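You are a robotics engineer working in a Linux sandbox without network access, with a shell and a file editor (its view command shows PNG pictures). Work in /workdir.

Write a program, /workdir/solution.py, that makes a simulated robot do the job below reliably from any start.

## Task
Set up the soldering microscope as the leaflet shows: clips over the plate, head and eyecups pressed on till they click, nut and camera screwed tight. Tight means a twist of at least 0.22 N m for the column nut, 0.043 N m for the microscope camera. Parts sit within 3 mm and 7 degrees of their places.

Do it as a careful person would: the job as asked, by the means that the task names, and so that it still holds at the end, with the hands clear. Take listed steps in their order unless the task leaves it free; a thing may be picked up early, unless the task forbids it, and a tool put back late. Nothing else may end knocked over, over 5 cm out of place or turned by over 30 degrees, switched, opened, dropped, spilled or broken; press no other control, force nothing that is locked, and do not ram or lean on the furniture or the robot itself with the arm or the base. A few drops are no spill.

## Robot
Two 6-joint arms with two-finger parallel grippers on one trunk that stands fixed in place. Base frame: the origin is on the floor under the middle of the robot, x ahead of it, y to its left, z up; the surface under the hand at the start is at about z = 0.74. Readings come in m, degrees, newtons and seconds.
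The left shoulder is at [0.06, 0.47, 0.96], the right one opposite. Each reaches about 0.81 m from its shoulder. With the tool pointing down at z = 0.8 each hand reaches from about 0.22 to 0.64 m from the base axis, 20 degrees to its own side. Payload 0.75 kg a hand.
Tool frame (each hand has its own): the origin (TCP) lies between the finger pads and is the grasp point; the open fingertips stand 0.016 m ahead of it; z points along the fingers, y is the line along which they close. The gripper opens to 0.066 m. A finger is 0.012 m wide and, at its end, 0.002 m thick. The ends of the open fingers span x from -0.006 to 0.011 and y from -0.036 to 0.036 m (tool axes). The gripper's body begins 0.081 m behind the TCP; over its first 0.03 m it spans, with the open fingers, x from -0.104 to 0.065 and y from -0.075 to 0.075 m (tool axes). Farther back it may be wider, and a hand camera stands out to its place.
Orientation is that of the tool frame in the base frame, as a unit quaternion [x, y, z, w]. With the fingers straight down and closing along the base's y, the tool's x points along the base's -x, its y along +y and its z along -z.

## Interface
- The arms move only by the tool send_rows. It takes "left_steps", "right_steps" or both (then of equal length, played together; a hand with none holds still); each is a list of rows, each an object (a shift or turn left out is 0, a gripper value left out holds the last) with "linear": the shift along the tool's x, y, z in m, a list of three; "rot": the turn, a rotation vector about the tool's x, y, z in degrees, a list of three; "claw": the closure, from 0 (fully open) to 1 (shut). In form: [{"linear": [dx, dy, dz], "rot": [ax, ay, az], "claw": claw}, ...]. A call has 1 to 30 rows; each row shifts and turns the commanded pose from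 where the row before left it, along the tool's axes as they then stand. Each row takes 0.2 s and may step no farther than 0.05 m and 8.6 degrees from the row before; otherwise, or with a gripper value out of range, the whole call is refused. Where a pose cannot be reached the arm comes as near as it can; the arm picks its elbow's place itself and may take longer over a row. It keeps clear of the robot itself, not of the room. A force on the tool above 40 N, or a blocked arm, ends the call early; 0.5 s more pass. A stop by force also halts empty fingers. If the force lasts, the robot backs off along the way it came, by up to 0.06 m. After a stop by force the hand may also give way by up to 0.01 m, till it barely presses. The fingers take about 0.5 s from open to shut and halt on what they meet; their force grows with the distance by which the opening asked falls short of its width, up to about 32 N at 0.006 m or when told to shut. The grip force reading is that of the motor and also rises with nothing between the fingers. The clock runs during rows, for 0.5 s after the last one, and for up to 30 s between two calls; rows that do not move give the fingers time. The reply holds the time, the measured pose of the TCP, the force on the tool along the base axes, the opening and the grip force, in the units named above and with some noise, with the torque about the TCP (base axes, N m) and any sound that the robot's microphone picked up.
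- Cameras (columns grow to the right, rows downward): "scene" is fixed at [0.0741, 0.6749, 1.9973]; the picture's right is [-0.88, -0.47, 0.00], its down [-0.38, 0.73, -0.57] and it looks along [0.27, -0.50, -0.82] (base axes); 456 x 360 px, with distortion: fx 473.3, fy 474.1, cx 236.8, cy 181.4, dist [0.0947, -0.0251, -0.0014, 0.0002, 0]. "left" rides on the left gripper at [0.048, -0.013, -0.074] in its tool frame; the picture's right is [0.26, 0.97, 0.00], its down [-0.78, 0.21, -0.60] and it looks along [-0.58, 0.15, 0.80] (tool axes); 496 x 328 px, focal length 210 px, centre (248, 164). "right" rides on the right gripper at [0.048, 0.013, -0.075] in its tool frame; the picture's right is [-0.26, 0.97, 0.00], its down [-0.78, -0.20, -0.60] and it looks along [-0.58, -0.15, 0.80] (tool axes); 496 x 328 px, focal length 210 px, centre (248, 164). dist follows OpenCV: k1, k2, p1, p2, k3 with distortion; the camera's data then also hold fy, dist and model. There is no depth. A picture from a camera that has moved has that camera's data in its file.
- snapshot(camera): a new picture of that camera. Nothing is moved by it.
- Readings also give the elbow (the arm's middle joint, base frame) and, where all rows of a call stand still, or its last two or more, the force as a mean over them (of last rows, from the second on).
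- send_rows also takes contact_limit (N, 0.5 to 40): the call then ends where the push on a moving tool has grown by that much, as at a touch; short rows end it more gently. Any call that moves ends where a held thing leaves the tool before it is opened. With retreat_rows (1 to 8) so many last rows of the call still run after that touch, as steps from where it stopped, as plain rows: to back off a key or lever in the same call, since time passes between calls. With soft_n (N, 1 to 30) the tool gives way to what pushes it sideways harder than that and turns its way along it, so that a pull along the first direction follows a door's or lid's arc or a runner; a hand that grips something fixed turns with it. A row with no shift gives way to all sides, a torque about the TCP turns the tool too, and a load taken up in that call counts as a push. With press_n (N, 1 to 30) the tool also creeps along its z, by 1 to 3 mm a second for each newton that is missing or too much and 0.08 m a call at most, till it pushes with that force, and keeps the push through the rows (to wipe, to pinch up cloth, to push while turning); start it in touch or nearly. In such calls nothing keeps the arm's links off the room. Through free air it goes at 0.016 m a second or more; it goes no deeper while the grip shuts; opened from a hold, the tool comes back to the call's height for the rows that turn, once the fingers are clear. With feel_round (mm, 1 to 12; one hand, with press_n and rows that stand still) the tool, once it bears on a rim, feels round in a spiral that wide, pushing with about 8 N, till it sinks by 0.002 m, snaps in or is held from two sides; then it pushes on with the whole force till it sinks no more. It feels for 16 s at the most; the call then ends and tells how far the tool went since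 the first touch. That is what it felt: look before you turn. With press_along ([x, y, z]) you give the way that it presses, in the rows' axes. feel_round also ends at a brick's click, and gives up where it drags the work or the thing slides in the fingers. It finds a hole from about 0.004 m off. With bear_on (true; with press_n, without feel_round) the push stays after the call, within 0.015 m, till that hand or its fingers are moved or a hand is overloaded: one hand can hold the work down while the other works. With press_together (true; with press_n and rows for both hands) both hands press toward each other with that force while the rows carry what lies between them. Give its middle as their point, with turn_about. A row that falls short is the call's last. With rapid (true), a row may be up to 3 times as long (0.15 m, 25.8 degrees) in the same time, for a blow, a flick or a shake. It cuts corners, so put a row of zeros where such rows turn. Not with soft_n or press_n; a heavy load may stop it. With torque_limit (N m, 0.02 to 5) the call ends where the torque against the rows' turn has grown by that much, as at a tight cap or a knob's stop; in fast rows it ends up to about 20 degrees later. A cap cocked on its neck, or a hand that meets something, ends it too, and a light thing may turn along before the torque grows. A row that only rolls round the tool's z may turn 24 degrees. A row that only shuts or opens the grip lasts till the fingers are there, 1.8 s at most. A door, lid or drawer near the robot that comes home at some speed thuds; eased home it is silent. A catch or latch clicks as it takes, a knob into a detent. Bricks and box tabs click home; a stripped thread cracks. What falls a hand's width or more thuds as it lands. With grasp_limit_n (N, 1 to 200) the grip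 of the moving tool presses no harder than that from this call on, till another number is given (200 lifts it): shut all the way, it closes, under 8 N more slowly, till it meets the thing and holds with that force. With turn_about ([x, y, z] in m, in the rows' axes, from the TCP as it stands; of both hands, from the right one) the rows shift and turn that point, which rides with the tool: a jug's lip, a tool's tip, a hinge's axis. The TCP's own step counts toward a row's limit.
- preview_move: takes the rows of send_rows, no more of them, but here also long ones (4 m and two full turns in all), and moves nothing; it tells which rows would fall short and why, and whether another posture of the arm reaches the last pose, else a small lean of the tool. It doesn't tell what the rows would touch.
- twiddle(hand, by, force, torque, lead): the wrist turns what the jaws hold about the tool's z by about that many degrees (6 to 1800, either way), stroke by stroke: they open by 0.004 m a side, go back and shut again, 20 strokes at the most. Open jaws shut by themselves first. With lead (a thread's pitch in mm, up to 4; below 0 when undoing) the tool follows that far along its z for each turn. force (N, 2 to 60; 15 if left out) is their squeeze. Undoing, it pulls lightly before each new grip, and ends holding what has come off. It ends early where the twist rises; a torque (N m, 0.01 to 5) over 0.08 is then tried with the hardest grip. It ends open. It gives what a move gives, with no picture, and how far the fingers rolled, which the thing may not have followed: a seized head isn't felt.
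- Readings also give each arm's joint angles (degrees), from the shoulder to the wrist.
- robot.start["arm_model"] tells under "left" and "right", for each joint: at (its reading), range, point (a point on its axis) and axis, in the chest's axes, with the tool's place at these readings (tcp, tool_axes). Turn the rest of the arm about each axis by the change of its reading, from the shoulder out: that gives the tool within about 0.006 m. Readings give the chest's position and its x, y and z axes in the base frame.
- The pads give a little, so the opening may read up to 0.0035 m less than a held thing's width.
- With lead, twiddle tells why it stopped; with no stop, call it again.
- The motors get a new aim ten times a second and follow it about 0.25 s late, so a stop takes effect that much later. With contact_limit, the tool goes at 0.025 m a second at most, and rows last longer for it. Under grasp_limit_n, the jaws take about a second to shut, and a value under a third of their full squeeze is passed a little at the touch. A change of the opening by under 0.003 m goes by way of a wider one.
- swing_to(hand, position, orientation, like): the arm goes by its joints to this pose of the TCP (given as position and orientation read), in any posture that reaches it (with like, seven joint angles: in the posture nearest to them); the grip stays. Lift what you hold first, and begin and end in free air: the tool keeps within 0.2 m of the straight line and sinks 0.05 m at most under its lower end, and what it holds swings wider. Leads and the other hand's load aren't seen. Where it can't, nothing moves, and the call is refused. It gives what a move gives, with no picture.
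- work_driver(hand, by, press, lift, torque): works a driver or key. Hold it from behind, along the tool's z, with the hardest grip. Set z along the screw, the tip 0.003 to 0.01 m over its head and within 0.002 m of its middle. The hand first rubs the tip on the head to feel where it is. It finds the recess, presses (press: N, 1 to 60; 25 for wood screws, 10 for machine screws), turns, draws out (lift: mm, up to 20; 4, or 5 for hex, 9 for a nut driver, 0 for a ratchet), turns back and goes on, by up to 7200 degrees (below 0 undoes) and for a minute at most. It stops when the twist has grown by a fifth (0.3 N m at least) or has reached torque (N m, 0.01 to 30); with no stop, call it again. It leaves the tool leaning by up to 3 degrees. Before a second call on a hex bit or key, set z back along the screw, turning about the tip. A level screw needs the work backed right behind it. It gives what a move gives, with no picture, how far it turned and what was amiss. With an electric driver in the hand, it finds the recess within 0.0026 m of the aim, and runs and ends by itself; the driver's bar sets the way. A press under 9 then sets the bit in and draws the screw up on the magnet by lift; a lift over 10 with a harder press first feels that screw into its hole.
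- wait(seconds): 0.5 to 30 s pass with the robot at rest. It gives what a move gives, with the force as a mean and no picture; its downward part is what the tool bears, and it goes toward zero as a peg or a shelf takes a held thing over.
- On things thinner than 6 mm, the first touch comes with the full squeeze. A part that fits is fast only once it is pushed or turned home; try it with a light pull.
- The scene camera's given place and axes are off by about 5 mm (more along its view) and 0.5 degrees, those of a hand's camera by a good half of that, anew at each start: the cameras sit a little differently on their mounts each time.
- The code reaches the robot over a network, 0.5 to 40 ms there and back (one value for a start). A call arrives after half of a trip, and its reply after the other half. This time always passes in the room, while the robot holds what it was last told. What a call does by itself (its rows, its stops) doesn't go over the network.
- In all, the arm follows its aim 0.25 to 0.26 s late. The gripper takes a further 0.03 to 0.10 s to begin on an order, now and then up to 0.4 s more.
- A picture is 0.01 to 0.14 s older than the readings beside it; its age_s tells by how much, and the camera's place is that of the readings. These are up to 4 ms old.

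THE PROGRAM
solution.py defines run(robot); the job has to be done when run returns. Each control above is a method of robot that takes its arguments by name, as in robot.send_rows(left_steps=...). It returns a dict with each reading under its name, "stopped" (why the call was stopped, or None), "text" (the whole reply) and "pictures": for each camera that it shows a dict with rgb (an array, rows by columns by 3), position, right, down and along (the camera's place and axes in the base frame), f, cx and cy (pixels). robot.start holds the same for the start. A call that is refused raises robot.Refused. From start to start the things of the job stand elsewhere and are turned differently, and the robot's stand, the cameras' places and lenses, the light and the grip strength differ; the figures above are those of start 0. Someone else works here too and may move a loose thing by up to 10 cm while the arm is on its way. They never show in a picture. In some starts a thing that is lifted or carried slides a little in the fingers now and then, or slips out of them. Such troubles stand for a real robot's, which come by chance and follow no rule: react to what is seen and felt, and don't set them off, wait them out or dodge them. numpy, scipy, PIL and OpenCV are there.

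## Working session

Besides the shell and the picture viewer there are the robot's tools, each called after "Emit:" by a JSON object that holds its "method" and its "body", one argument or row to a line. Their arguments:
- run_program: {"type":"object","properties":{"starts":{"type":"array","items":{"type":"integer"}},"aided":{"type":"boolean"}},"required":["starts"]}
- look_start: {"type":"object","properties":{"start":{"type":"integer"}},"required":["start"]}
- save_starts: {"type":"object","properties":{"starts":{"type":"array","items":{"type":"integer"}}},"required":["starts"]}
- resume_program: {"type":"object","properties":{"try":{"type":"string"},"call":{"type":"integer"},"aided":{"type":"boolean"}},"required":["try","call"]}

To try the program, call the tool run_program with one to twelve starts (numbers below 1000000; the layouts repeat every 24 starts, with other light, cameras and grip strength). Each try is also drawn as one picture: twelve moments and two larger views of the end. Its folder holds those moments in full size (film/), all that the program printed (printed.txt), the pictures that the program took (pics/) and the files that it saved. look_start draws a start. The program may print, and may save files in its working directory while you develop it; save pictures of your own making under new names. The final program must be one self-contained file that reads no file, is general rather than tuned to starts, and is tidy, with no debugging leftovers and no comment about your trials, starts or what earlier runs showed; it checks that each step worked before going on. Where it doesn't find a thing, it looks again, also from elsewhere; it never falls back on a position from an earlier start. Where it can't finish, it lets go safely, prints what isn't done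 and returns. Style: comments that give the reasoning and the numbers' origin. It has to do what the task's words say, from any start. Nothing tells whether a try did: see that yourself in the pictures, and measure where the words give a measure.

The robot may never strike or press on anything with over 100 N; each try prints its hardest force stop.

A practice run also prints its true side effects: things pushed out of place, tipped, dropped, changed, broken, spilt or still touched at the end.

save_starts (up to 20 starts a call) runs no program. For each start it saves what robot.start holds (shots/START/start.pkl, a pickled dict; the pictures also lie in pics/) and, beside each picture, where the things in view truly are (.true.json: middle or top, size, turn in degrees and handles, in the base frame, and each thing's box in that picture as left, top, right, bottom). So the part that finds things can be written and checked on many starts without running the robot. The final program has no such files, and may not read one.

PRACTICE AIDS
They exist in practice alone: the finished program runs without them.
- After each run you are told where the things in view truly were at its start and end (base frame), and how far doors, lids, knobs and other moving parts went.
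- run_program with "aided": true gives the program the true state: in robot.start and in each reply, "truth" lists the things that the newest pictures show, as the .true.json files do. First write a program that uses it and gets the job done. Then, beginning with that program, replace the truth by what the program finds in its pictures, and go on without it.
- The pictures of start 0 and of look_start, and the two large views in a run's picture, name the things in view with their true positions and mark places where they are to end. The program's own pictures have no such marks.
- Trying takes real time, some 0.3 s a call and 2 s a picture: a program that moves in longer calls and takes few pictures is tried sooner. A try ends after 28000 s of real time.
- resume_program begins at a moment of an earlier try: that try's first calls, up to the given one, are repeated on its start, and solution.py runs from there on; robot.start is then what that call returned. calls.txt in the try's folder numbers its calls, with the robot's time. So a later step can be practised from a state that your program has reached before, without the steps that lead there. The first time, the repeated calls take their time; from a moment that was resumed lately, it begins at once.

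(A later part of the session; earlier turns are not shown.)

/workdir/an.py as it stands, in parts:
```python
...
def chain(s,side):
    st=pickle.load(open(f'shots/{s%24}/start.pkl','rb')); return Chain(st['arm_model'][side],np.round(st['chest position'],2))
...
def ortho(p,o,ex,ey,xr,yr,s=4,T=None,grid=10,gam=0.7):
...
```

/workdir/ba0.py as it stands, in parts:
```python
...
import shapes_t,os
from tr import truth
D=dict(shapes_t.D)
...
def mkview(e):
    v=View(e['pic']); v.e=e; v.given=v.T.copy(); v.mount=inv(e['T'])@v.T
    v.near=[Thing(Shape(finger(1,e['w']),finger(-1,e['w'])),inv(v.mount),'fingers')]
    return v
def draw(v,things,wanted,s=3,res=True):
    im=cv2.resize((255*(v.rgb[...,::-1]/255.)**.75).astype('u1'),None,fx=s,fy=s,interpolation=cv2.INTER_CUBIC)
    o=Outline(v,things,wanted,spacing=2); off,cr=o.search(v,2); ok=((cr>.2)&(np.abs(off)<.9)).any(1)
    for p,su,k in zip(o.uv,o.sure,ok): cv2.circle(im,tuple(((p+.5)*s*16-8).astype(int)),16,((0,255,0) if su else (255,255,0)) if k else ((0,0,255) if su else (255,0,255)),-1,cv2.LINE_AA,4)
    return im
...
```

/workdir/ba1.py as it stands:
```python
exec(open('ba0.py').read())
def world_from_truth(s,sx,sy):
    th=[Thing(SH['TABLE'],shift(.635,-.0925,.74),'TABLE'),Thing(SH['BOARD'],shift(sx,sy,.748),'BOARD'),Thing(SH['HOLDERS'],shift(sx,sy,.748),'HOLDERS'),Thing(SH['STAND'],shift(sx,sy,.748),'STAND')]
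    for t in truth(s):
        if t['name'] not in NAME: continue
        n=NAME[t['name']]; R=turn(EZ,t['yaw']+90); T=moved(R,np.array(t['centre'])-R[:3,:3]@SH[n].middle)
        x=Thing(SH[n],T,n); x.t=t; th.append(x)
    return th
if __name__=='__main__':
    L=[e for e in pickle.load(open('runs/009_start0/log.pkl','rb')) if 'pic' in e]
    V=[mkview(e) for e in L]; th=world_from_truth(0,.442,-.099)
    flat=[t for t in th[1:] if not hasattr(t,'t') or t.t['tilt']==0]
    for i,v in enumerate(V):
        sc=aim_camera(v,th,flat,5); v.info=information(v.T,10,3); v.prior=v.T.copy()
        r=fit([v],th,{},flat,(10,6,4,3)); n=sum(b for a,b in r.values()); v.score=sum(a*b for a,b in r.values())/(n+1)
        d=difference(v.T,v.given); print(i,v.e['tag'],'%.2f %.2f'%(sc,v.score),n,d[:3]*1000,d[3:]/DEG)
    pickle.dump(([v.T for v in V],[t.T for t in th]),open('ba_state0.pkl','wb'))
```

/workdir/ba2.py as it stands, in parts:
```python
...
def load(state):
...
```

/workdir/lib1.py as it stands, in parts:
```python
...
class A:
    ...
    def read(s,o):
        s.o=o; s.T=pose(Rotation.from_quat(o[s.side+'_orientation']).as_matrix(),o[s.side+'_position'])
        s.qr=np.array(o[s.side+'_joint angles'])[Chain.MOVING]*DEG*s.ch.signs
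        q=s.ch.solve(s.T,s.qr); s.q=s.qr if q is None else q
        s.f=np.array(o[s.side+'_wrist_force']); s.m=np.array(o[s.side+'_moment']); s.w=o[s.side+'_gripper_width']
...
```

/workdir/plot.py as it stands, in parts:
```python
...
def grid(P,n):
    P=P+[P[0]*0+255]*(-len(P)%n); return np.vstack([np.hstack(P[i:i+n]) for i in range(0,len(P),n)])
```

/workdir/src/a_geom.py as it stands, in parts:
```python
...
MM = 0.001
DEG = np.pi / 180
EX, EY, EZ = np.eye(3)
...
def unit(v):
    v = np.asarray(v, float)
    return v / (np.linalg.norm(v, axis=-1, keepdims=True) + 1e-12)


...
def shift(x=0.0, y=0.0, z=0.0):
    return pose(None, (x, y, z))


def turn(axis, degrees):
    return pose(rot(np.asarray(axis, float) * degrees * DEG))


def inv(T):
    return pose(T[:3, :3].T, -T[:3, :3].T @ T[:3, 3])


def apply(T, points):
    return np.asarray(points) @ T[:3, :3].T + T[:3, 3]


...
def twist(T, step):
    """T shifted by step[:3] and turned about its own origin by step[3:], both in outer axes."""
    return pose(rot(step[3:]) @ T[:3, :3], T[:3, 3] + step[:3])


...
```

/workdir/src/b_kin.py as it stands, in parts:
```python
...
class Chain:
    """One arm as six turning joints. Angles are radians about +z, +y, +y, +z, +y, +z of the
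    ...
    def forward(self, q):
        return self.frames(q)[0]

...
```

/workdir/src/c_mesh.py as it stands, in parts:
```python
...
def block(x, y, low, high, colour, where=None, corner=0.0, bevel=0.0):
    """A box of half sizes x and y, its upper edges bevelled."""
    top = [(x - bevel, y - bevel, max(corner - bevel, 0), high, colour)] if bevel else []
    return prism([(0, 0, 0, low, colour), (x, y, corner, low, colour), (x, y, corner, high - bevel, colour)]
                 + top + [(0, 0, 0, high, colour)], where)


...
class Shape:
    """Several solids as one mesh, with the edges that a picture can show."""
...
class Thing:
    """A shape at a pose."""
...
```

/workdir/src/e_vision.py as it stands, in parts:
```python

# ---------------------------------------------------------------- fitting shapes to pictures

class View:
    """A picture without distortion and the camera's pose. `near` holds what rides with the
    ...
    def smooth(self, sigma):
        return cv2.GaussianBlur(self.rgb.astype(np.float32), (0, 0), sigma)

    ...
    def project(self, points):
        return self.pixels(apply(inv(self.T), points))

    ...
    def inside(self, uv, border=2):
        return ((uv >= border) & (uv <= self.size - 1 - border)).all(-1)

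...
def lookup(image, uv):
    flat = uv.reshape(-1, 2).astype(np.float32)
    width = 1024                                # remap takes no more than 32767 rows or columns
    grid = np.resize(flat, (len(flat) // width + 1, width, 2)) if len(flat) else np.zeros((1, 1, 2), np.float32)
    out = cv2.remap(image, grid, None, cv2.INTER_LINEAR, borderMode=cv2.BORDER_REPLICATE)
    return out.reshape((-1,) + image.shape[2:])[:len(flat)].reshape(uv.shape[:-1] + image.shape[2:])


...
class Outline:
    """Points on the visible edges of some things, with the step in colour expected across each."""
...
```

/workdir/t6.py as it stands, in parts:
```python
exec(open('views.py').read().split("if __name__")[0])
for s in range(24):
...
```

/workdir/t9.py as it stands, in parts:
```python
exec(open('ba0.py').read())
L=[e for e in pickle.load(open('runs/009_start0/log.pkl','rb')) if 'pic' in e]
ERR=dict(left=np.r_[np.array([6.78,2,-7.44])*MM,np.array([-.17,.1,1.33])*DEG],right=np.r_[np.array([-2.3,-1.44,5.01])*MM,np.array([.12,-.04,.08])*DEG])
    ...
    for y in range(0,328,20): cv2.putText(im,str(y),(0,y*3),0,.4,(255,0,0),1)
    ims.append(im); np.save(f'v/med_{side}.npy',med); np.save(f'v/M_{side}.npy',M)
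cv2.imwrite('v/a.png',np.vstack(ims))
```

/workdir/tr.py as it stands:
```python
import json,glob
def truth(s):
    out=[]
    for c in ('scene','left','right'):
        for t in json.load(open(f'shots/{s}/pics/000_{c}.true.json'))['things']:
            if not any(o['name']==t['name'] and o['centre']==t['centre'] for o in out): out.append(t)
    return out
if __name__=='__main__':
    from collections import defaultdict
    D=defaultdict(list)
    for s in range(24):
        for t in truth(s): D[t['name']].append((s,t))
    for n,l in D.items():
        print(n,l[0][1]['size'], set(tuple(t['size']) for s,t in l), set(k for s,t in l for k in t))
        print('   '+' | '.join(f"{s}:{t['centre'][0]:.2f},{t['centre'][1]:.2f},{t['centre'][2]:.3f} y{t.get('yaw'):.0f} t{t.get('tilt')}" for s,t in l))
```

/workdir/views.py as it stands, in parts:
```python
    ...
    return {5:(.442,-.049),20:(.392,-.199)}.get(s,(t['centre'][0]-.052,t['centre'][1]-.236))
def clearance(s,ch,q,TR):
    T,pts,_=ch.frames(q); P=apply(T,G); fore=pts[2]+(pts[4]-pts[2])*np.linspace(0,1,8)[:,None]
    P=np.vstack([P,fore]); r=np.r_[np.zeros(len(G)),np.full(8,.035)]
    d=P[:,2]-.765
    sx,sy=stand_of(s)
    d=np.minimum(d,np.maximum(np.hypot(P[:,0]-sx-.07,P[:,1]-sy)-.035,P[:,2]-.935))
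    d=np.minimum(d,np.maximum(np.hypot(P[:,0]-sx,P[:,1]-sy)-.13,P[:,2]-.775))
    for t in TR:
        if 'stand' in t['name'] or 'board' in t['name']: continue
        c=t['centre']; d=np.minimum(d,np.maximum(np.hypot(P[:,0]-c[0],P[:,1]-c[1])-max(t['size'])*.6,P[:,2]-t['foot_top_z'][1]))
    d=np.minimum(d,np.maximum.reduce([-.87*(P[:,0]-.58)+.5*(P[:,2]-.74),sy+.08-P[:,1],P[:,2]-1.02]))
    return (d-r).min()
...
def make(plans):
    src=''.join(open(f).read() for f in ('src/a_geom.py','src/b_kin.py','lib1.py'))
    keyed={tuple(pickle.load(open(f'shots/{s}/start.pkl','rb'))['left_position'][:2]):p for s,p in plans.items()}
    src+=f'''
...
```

View /workdir/v/a.png

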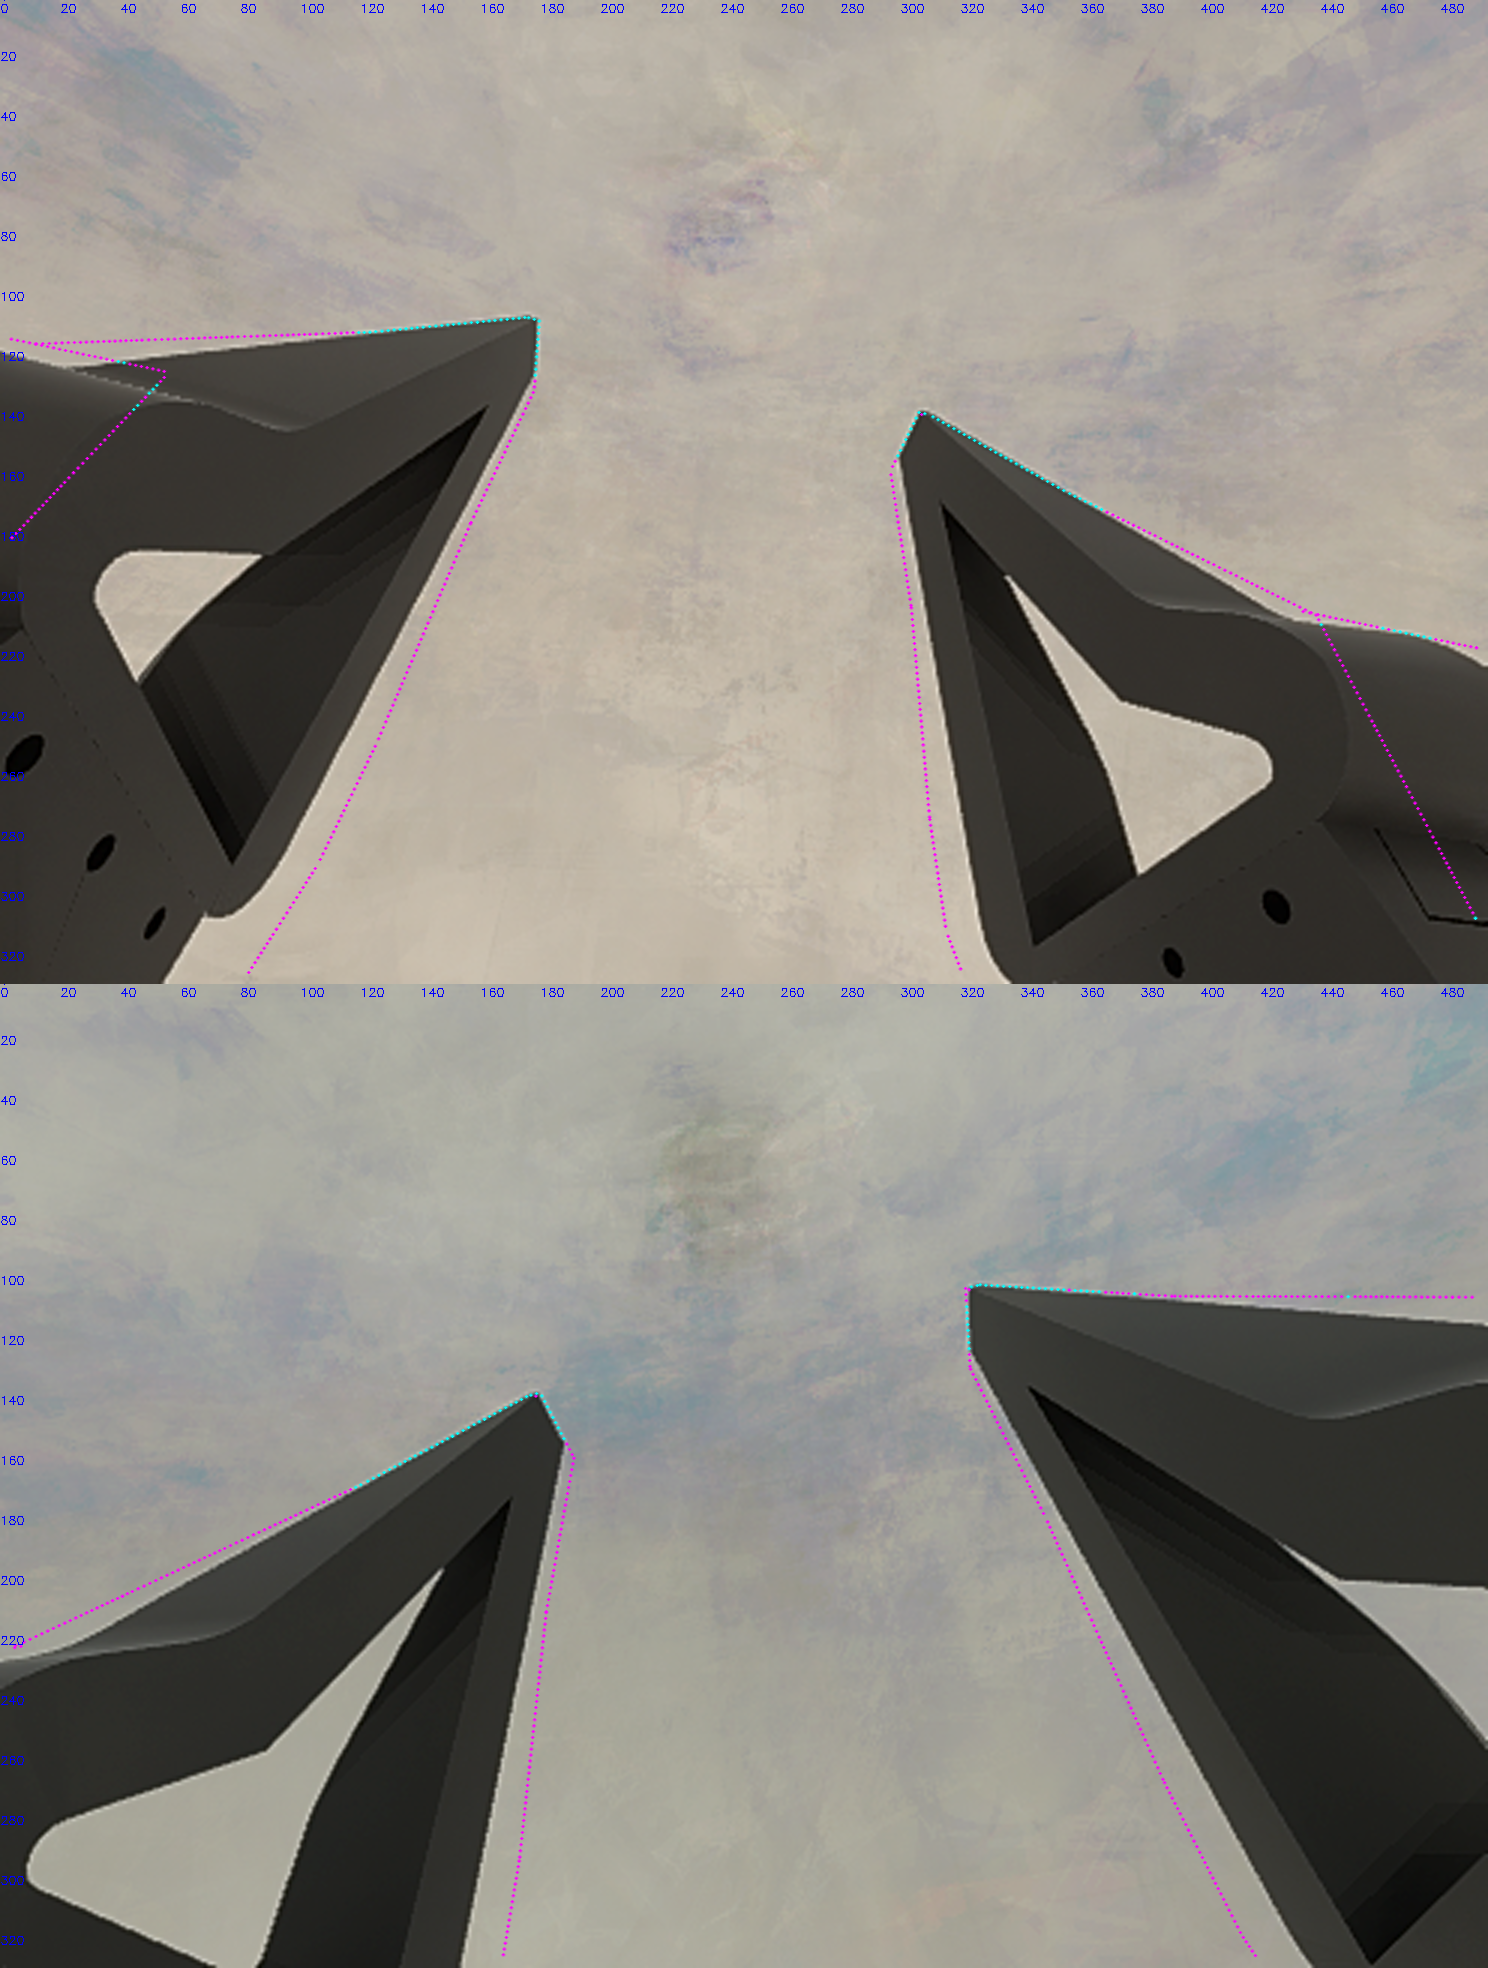

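```bash
cd /workdir; cat > t10.py <<'EOF'
exec(open('ba0.py').read())
from scipy.optimize import least_squares
L=[e for e in pickle.load(open('runs/009_start0/log.pkl','rb')) if 'pic' in e]
V={}
for side in ('left','right'):
    v=mkview([e for e in L if e['side']==side][0]); v.rgb=np.load(f'v/med_{side}.npy'); v.T=np.load(f'v/M_{side}.npy'); v.near=[]; V[side]=v
obs={'tip+':[('left',-1,175.5,107.5),('left',1,303.5,138.5),('right',1,319,102),('right',-1,175.5,137.5)],
'tip-':[('left',-1,174.5,127.5),('left',1,296,154),('right',1,319.5,124),('right',-1,184.5,154.5)],
'apex':[('left',-1,159.5,135.5),('left',1,310,168),('right',1,338.5,135),('right',-1,166.5,171.5)],
'base':[('left',-1,74.5,289),('left',1,341,316.5),('right',1,453,328)],
'sh':[('left',1,369,234.5),('right',1,442,199),('right',-1,85,256)],
'knee':[('left',-1,93,145),('left',1,381,203),('right',1,436,145),('right',-1,72,217)],
'bump':[('left',-1,7,209),('left',1,436,275)],'heel':[('left',-1,66,306),('left',1,335,332)]}
for k,O in obs.items():
    f=lambda X:np.concatenate([V[s].project(np.array([X[0],g*(X[1]+33.05),X[2]])*MM)-[u-.33,w-.33] for s,g,u,w in O])
    r=least_squares(f,[0,0,0]); print(k,r.x,r.fun)
# straight silhouettes
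def edge(v,a,b):
    a,b=np.array(a,float),np.array(b,float); n=unit(np.array([b[1]-a[1],a[0]-b[0]])); P=a+(b-a)*np.linspace(0,1,30)[:,None]; s=np.arange(-4,4.01,.1)
    pr=lookup(v.smooth(.5).mean(2),P[None]+s[:,None,None]*n); g=np.abs(pr[10:]-pr[:-10]); return P+s[5:-5][g.argmax(0)][:,None]*n
lines={'A':[('left',-1,(172,132),(95,276)),('left',1,(297,160),(321,305)),('right',1,(322,129),(415,300)),('right',-1,(184,160),(152,320))],
'B':[('left',-1,(168,107.5),(30,122)),('left',1,(309,141),(415,201)),('right',1,(326,101.5),(490,114.5)),('right',-1,(170,140),(30,217))]}
for k,O in lines.items():
    E=[(s,g,edge(V[s],a,b)) for s,g,a,b in O]
    def f(x):
        out=[]
        for s,g,P in E:
            a,b=V[s].project(np.array([[x[0],g*(x[1]+33.05),16],[x[2],g*(x[3]+33.05),-40]])*MM); out.append((P-a)@unit(np.array([b[1]-a[1],a[0]-b[0]])))
        return np.concatenate(out)
    r=least_squares(f,[0,0,0,5]); print(k,r.x,r.fun.reshape(4,-1)[:,::6])
EOF
python t10.py
```

```text
tip+ [ 8.88 -0.62 14.03] [ 3.85  0.09  3.68 -0.07  3.22  0.2   2.98 -0.15]
tip- [-0.49 -1.22 12.68] [ 4.06 -0.73  3.41  0.25  3.31  0.06  3.08  0.49]
apex [ 2.96  1.07 -3.51] [ 3.85  0.33  3.82  0.7   3.   -0.88  3.33  0.14]
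base [-20.21   8.04 -54.73] [ 2.24  1.73  0.34  1.21  1.49 -2.09]
sh [ 11.91   4.08 -44.61] [ 4.45  0.32 -0.95  0.14  2.12  0.13]
knee [ 19.33   5.76 -38.68] [ 3.29 -0.07  2.96  0.13  2.51  0.07  2.57 -0.17]
bump [ 17.15   9.77 -57.43] [-0.12  0.82  0.17 -1.13]
heel [-36.54  15.   -53.71] [-0.07  0.73  0.08 -0.89]
A [ -0.54  -0.65 -20.68   4.77] [[-0.42 -0.74 -0.25 -0.66 -1.07]
 [ 0.19  0.07 -0.06 -0.19 -1.11]
 [-0.42 -0.45 -1.58 -0.51 -0.54]
 [ 0.46 -0.03 -0.52 -0.21 -0.81]]
B [ 8.72  1.21 20.36 24.15] [[-0.48 -0.68  0.12 -0.08 -0.28]
 [ 0.24  0.36  0.37  0.78  1.1 ]
 [ 0.02 -0.41 -0.84 -0.37 -0.7 ]
 [ 0.09  0.1   0.2   0.21  0.31]]
```

```bash
cd /workdir; python - <<'EOF'
s=open('t10.py').read()
a=s.index("obs={"); b=s.index("for k,O in obs")
s=s[:a]+"""obs={'tip+':[('left',-1,538,319),('left',1,922,411),('right',1,969,303),('right',-1,538,409)],
'tip-':[('left',-1,536,378),('left',1,899,457),('right',1,971,368),('right',-1,565,459)],
'apex':[('left',-1,490,404),('left',1,942,502),('right',1,1028,401),('right',-1,512,512)],
'base':[('left',-1,233,865),('left',1,1034,946),('right',1,1371,980)],
'sh':[('left',1,1121,701),('right',1,1339,595),('right',-1,266,767)],
'knee':[('left',-1,290,431),('left',1,1160,606),('right',1,1322,433),('right',-1,228,648)],
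'bump':[('left',-1,22,625),('left',1,1322,822)]}
"""+s[b:]
s=s.replace("[u-.33,w-.33]","[u/3-.33,w/3-.33]").replace("a,b=np.array(a,float),np.array(b,float)","a,b=np.array(a,float)+[3.6,-1.2],np.array(b,float)+[3.6,-1.2]")
open('t10.py','w').write(s)
EOF
python t10.py
```

```text
tip+ [ 8.15  0.28 16.85] [-0.46 -0.   -0.4   0.33 -0.41 -0.1  -0.31 -0.2 ]
tip- [-1.4  -0.33 15.65] [-0.46 -0.72 -0.5   0.57 -0.62 -0.23 -0.24  0.46]
apex [ 2.07  1.93 -1.51] [-0.62  0.21 -0.4   0.59 -0.67 -0.62 -0.29 -0.  ]
base [-15.17   6.11 -56.  ] [-0.11  0.17  0.74  0.9  -0.55 -0.53]
sh [  9.89   6.51 -42.96] [ 0.18  1.55 -0.35 -0.65 -0.08 -0.28]
knee [ 19.21   6.26 -38.24] [-1.49  0.24 -2.27  0.58 -1.07 -0.61 -1.59  0.01]
bump [ 19.19   8.11 -58.53] [-0.04  0.27  0.06 -0.37]
A [ -1.65  -0.01 -20.6    4.97] [[-0.15  0.18  0.11 -0.26 -0.04]
 [ 0.34  0.07 -0.11  0.32  0.34]
 [ 0.2  -0.11 -0.32  0.26 -0.15]
 [ 0.05 -0.35  0.25 -0.15  0.54]]
B [ 8.61  1.57 20.39 24.03] [[-0.01 -0.23 -0.46 -0.68 -0.9 ]
 [ 0.4   0.62  0.53  0.94  0.76]
 [-0.75 -0.16 -0.58 -1.   -0.52]
 [ 0.44  0.25 -0.04  0.07  0.09]]
```

```bash
cd /workdir; cat e5.py; cat > t11.py <<'EOF'
exec(open('ba0.py').read())
L=pickle.load(open('runs/008_start0/log.pkl','rb'))
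CAL=dict(left=([.33+0,.05+.05,.09+.09-.15,-1.92,-.29,1.33+1.33],[-.48,1.66,.93,-.12,-.05,.33]),right=([.41,.29+.29,-.24,-2.66,-.83,.08],[-4.28,2.03,-.2,-.24,-.44,.41]))
def tool(side,o):
    ch=chain(0,side); q=np.array(o[side+'_joint angles'])[Chain.MOVING]*DEG*ch.signs; off,b=map(np.array,CAL[side])
    return shift(*ch.shoulder)@twist(np.eye(4),np.r_[b[:3]*MM,b[3:]*DEG])@shift(*-ch.shoulder)@ch.forward(q+off*DEG)
ims=[]
for e in L:
    if 'o' in e: o=e['o']; continue
    side=e['side']; other='left' if side=='right' else 'right'; C=tool(side,o)@np.load(f'v/M_{side}.npy'); T=tool(other,o); c=apply(inv(T),C[:3,3]); print(side,c*1000)
    if abs(c[1])>abs(c[0]): ims.append(ortho(e['pic'],T[:3,3],T[:3,0],T[:3,2],(-150,100),(-240,30),2.5,T=C,grid=10))
    else: ims.append(ortho(e['pic'],T[:3,3],T[:3,1],T[:3,2],(-125,125),(-240,30),2.5,T=C,grid=10))
from plot import grid
cv2.imwrite('v/a.png',grid(ims[:6],3))
EOF
python t11.py
```

```text
def run(robot):
    L=A(robot,'left'); R=A(robot,'right')
    R.home()
    L.go(moved(DOWN,[0.36,0.10,1.02]))
    look=turn(EZ,60)@turn(EY,-75)@DOWN
    R.go(moved(look,[0.27,-0.12,1.10]))
    for yaw,claw in ((0,0),(-30,0),(-75,0),(-120,0),(-120,1),(-30,1),(15,0),(60,0),(105,0)):
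        o=L.go(moved(turn(EZ,yaw)@DOWN,[0.36,0.10,1.02]),claw=claw,still=3)
        R.snap(dict(T=L.T,w=L.w,q=L.q))
        if claw: L.snap()
    save()
right [ 139.95 -282.52  -50.69]
right [ -18.56 -315.23  -50.49]
right [-236.22 -210.23  -52.48]
right [-315.5    18.27  -50.77]
right [-315.2    20.8   -50.45]
left [-64.99  15.79 282.75]
right [ -21.15 -314.78  -48.49]
left [-55.55  61.79 221.63]
right [ 206.46 -238.83  -48.42]
right [314.9  -21.46 -48.15]
right [238.68 206.58 -47.13]
```

View /workdir/v/a.png

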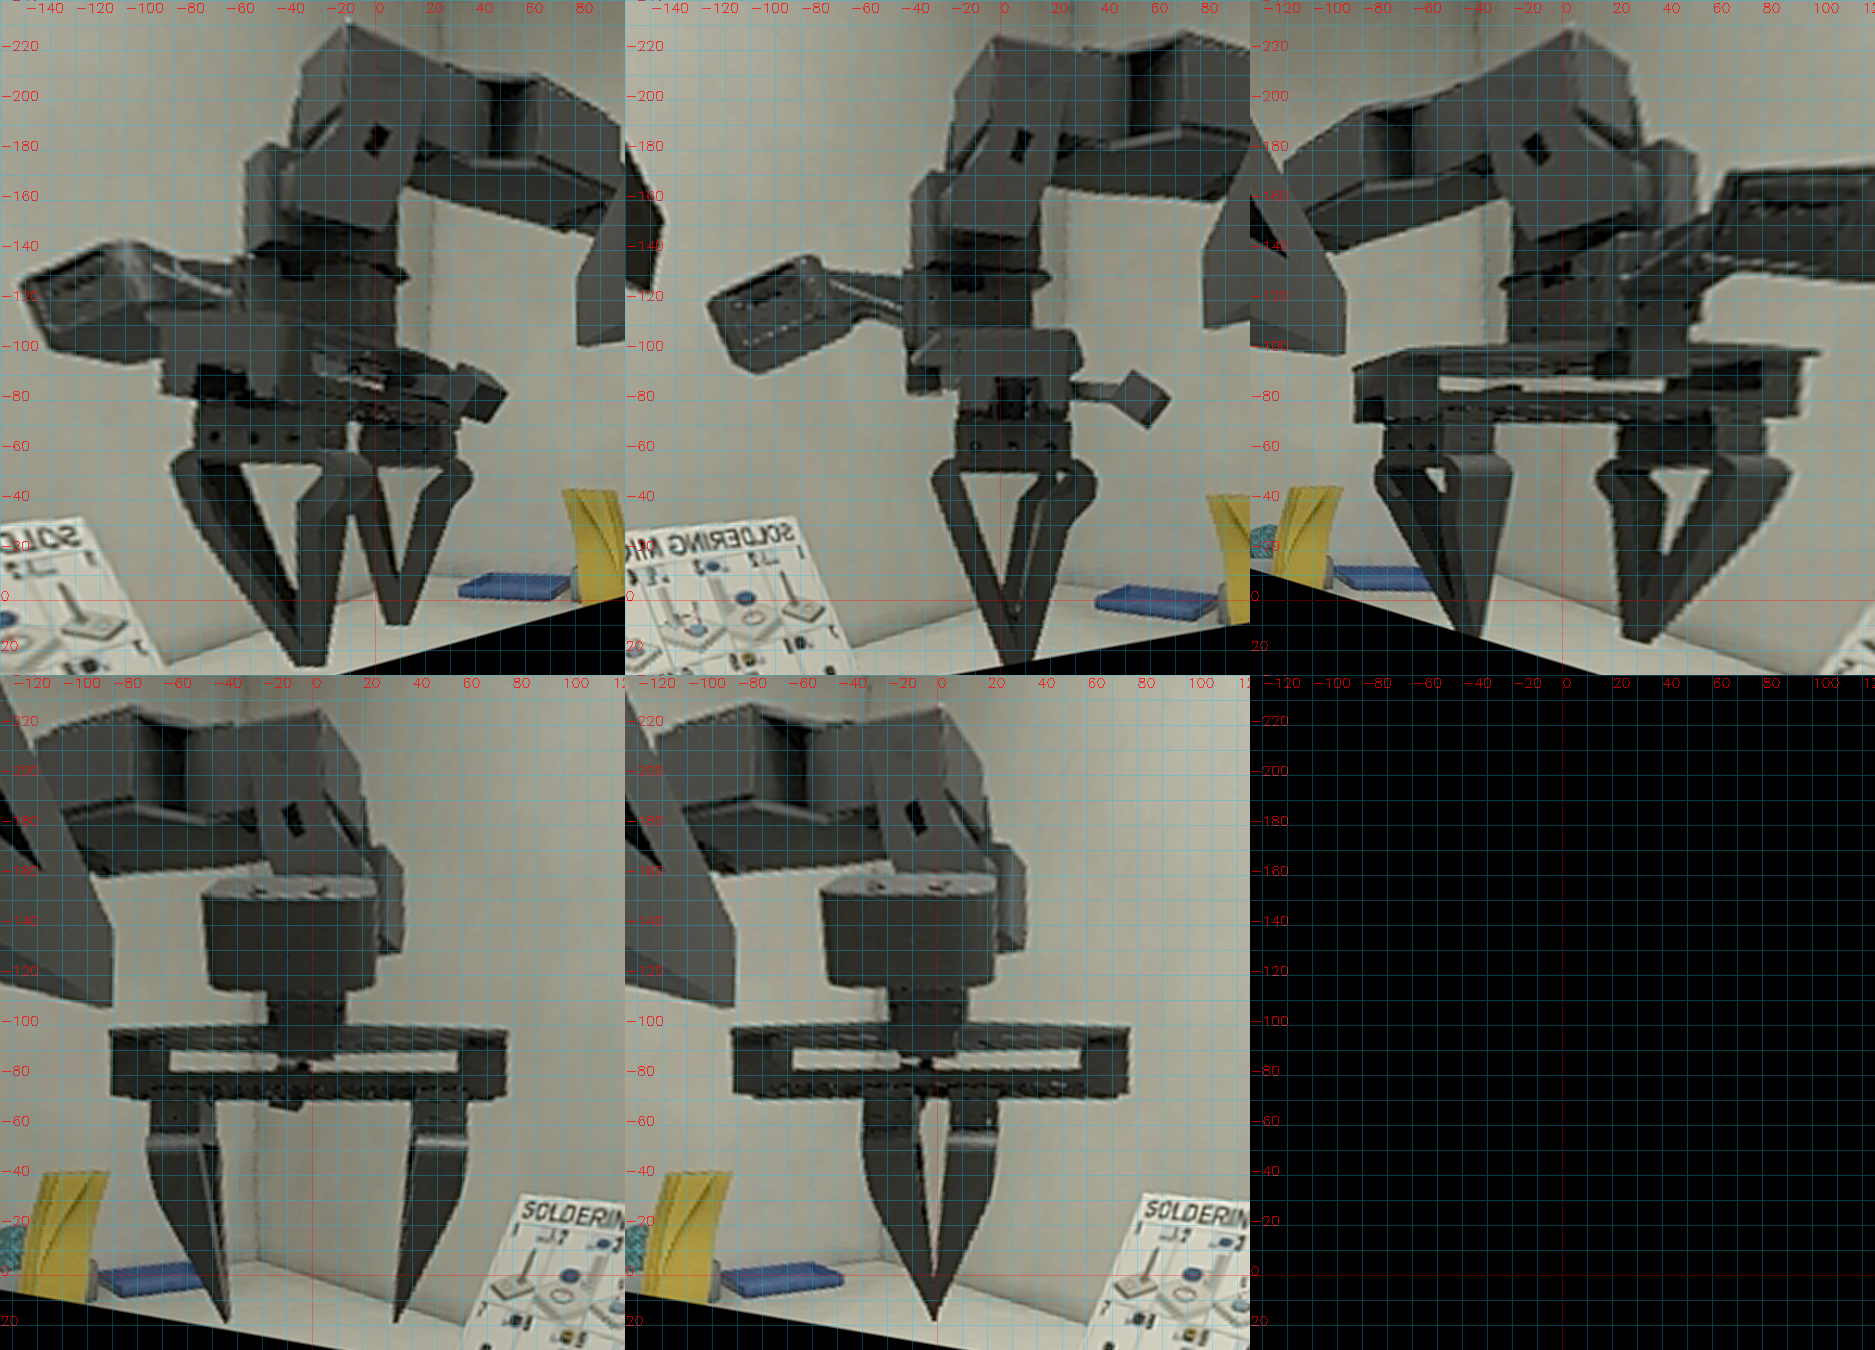

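```bash
cd /workdir; cat > t12.py <<'EOF'
exec(open('ba0.py').read()); from plot import grid
exec(open('views.py').read().split('def clearance')[0].split('from tr import truth')[1])
ims=[]
for s in range(24):
    st=pickle.load(open(f'shots/{s}/start.pkl','rb')); v=View(st['pictures']['scene'])
    a,b=np.meshgrid(np.arange(.8,-.8,-1/300),np.arange(.95,.1,-1/300)); X=np.stack([b,a,0*a+.745],-1)
    im=lookup(v.rgb,v.project(X))[...,::-1].copy(); im[~v.inside(v.project(X))]=0
    Q=np.array([[.625,.44,.74],[.605,.02,.74],[.75,.013,1.0],[.77,.433,1.0]]); c=v.T[:3,3]; Q=c+(Q-c)*((.745-c[2])/(Q[:,2]-c[2]))[:,None]
    cv2.polylines(im,[np.c_[(.8-Q[:,1])*300,(.95-Q[:,0])*300].astype(int)],True,(0,0,255),1); cv2.putText(im,str(s),(3,14),0,.5,(0,255,255),1); ims.append(im)
cv2.imwrite('v/a.png',grid(ims,4))
EOF
python t12.py
```

```text
(no output)
```

View /workdir/v/a.png

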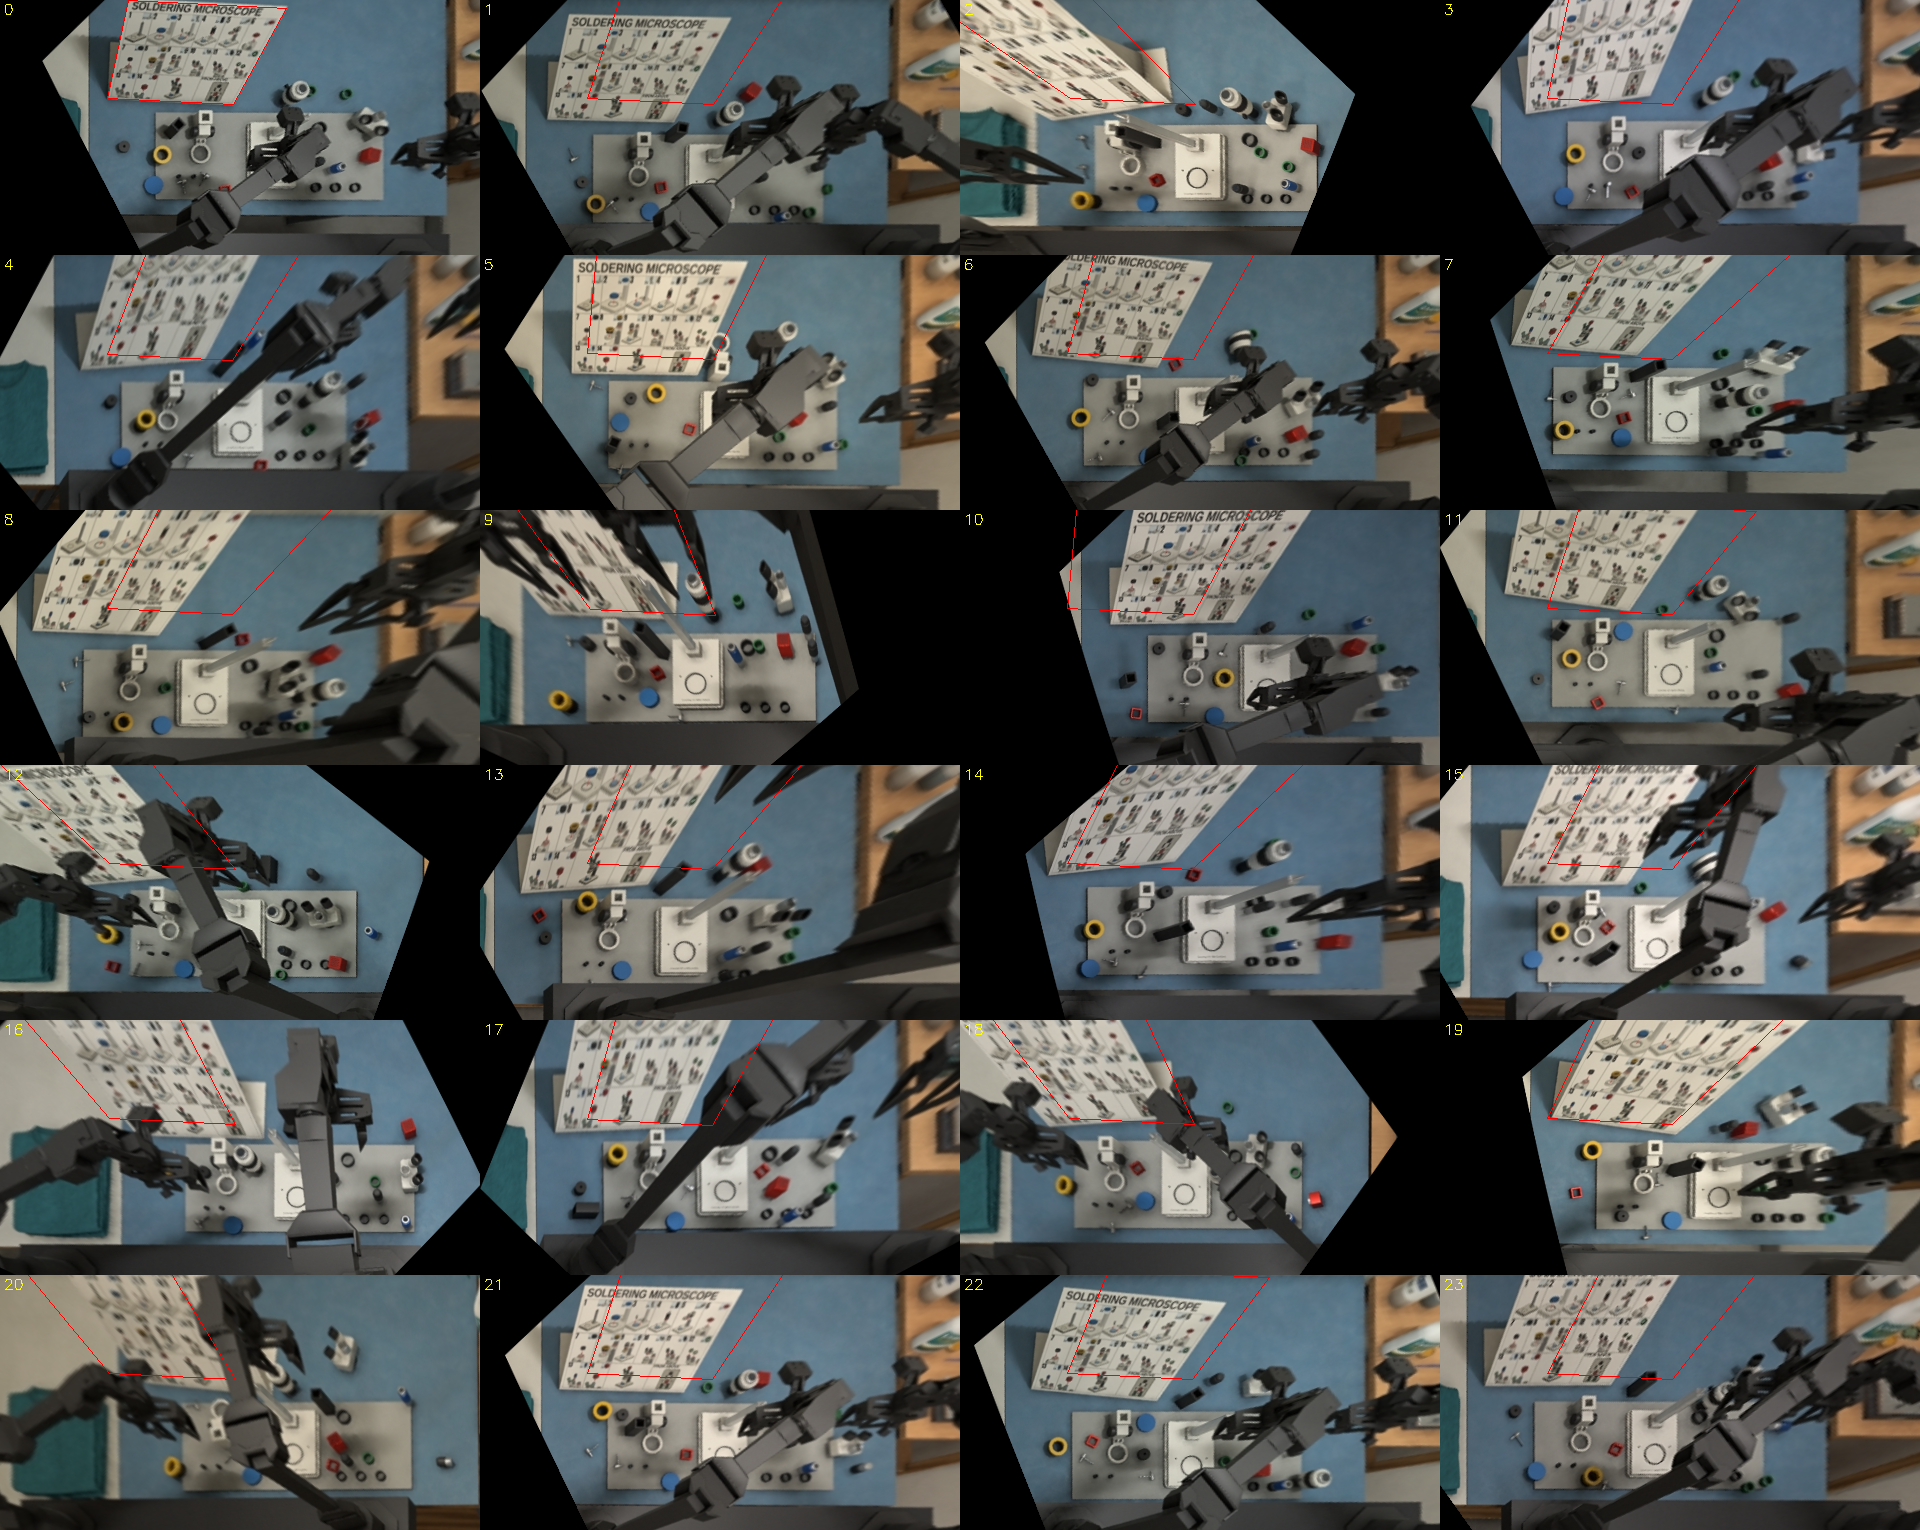

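```bash
cd /workdir; cat > t13.py <<'EOF'
exec(open('ba2.py').read())
V,th=load('ba_state3.pkl')
beam=Thing(Shape(block(110,600,-40,0,BLACK)),shift(.06,0,.833))
LEAF=Shape(block(2,210,0,297,WHITE)); leaf=Thing(LEAF,shift(.615,.23,.742)@turn(EZ,-2.7)@turn(EY,30))
sc=[]
for i,v in enumerate(V):
    o=Outline(v,th+[beam],[beam]); sc.append(len(o.uv))
idx=np.argsort(sc)[::-1][[0,2,5,9]]; print(idx)
ims=[draw(V[i],th+[beam,leaf],[beam,leaf],2) for i in list(idx)+[21,80]]
from plot import grid
cv2.imwrite('v/a.png',grid(ims,2))
EOF
python t13.py
```

```text
[97 34 13  2]
```

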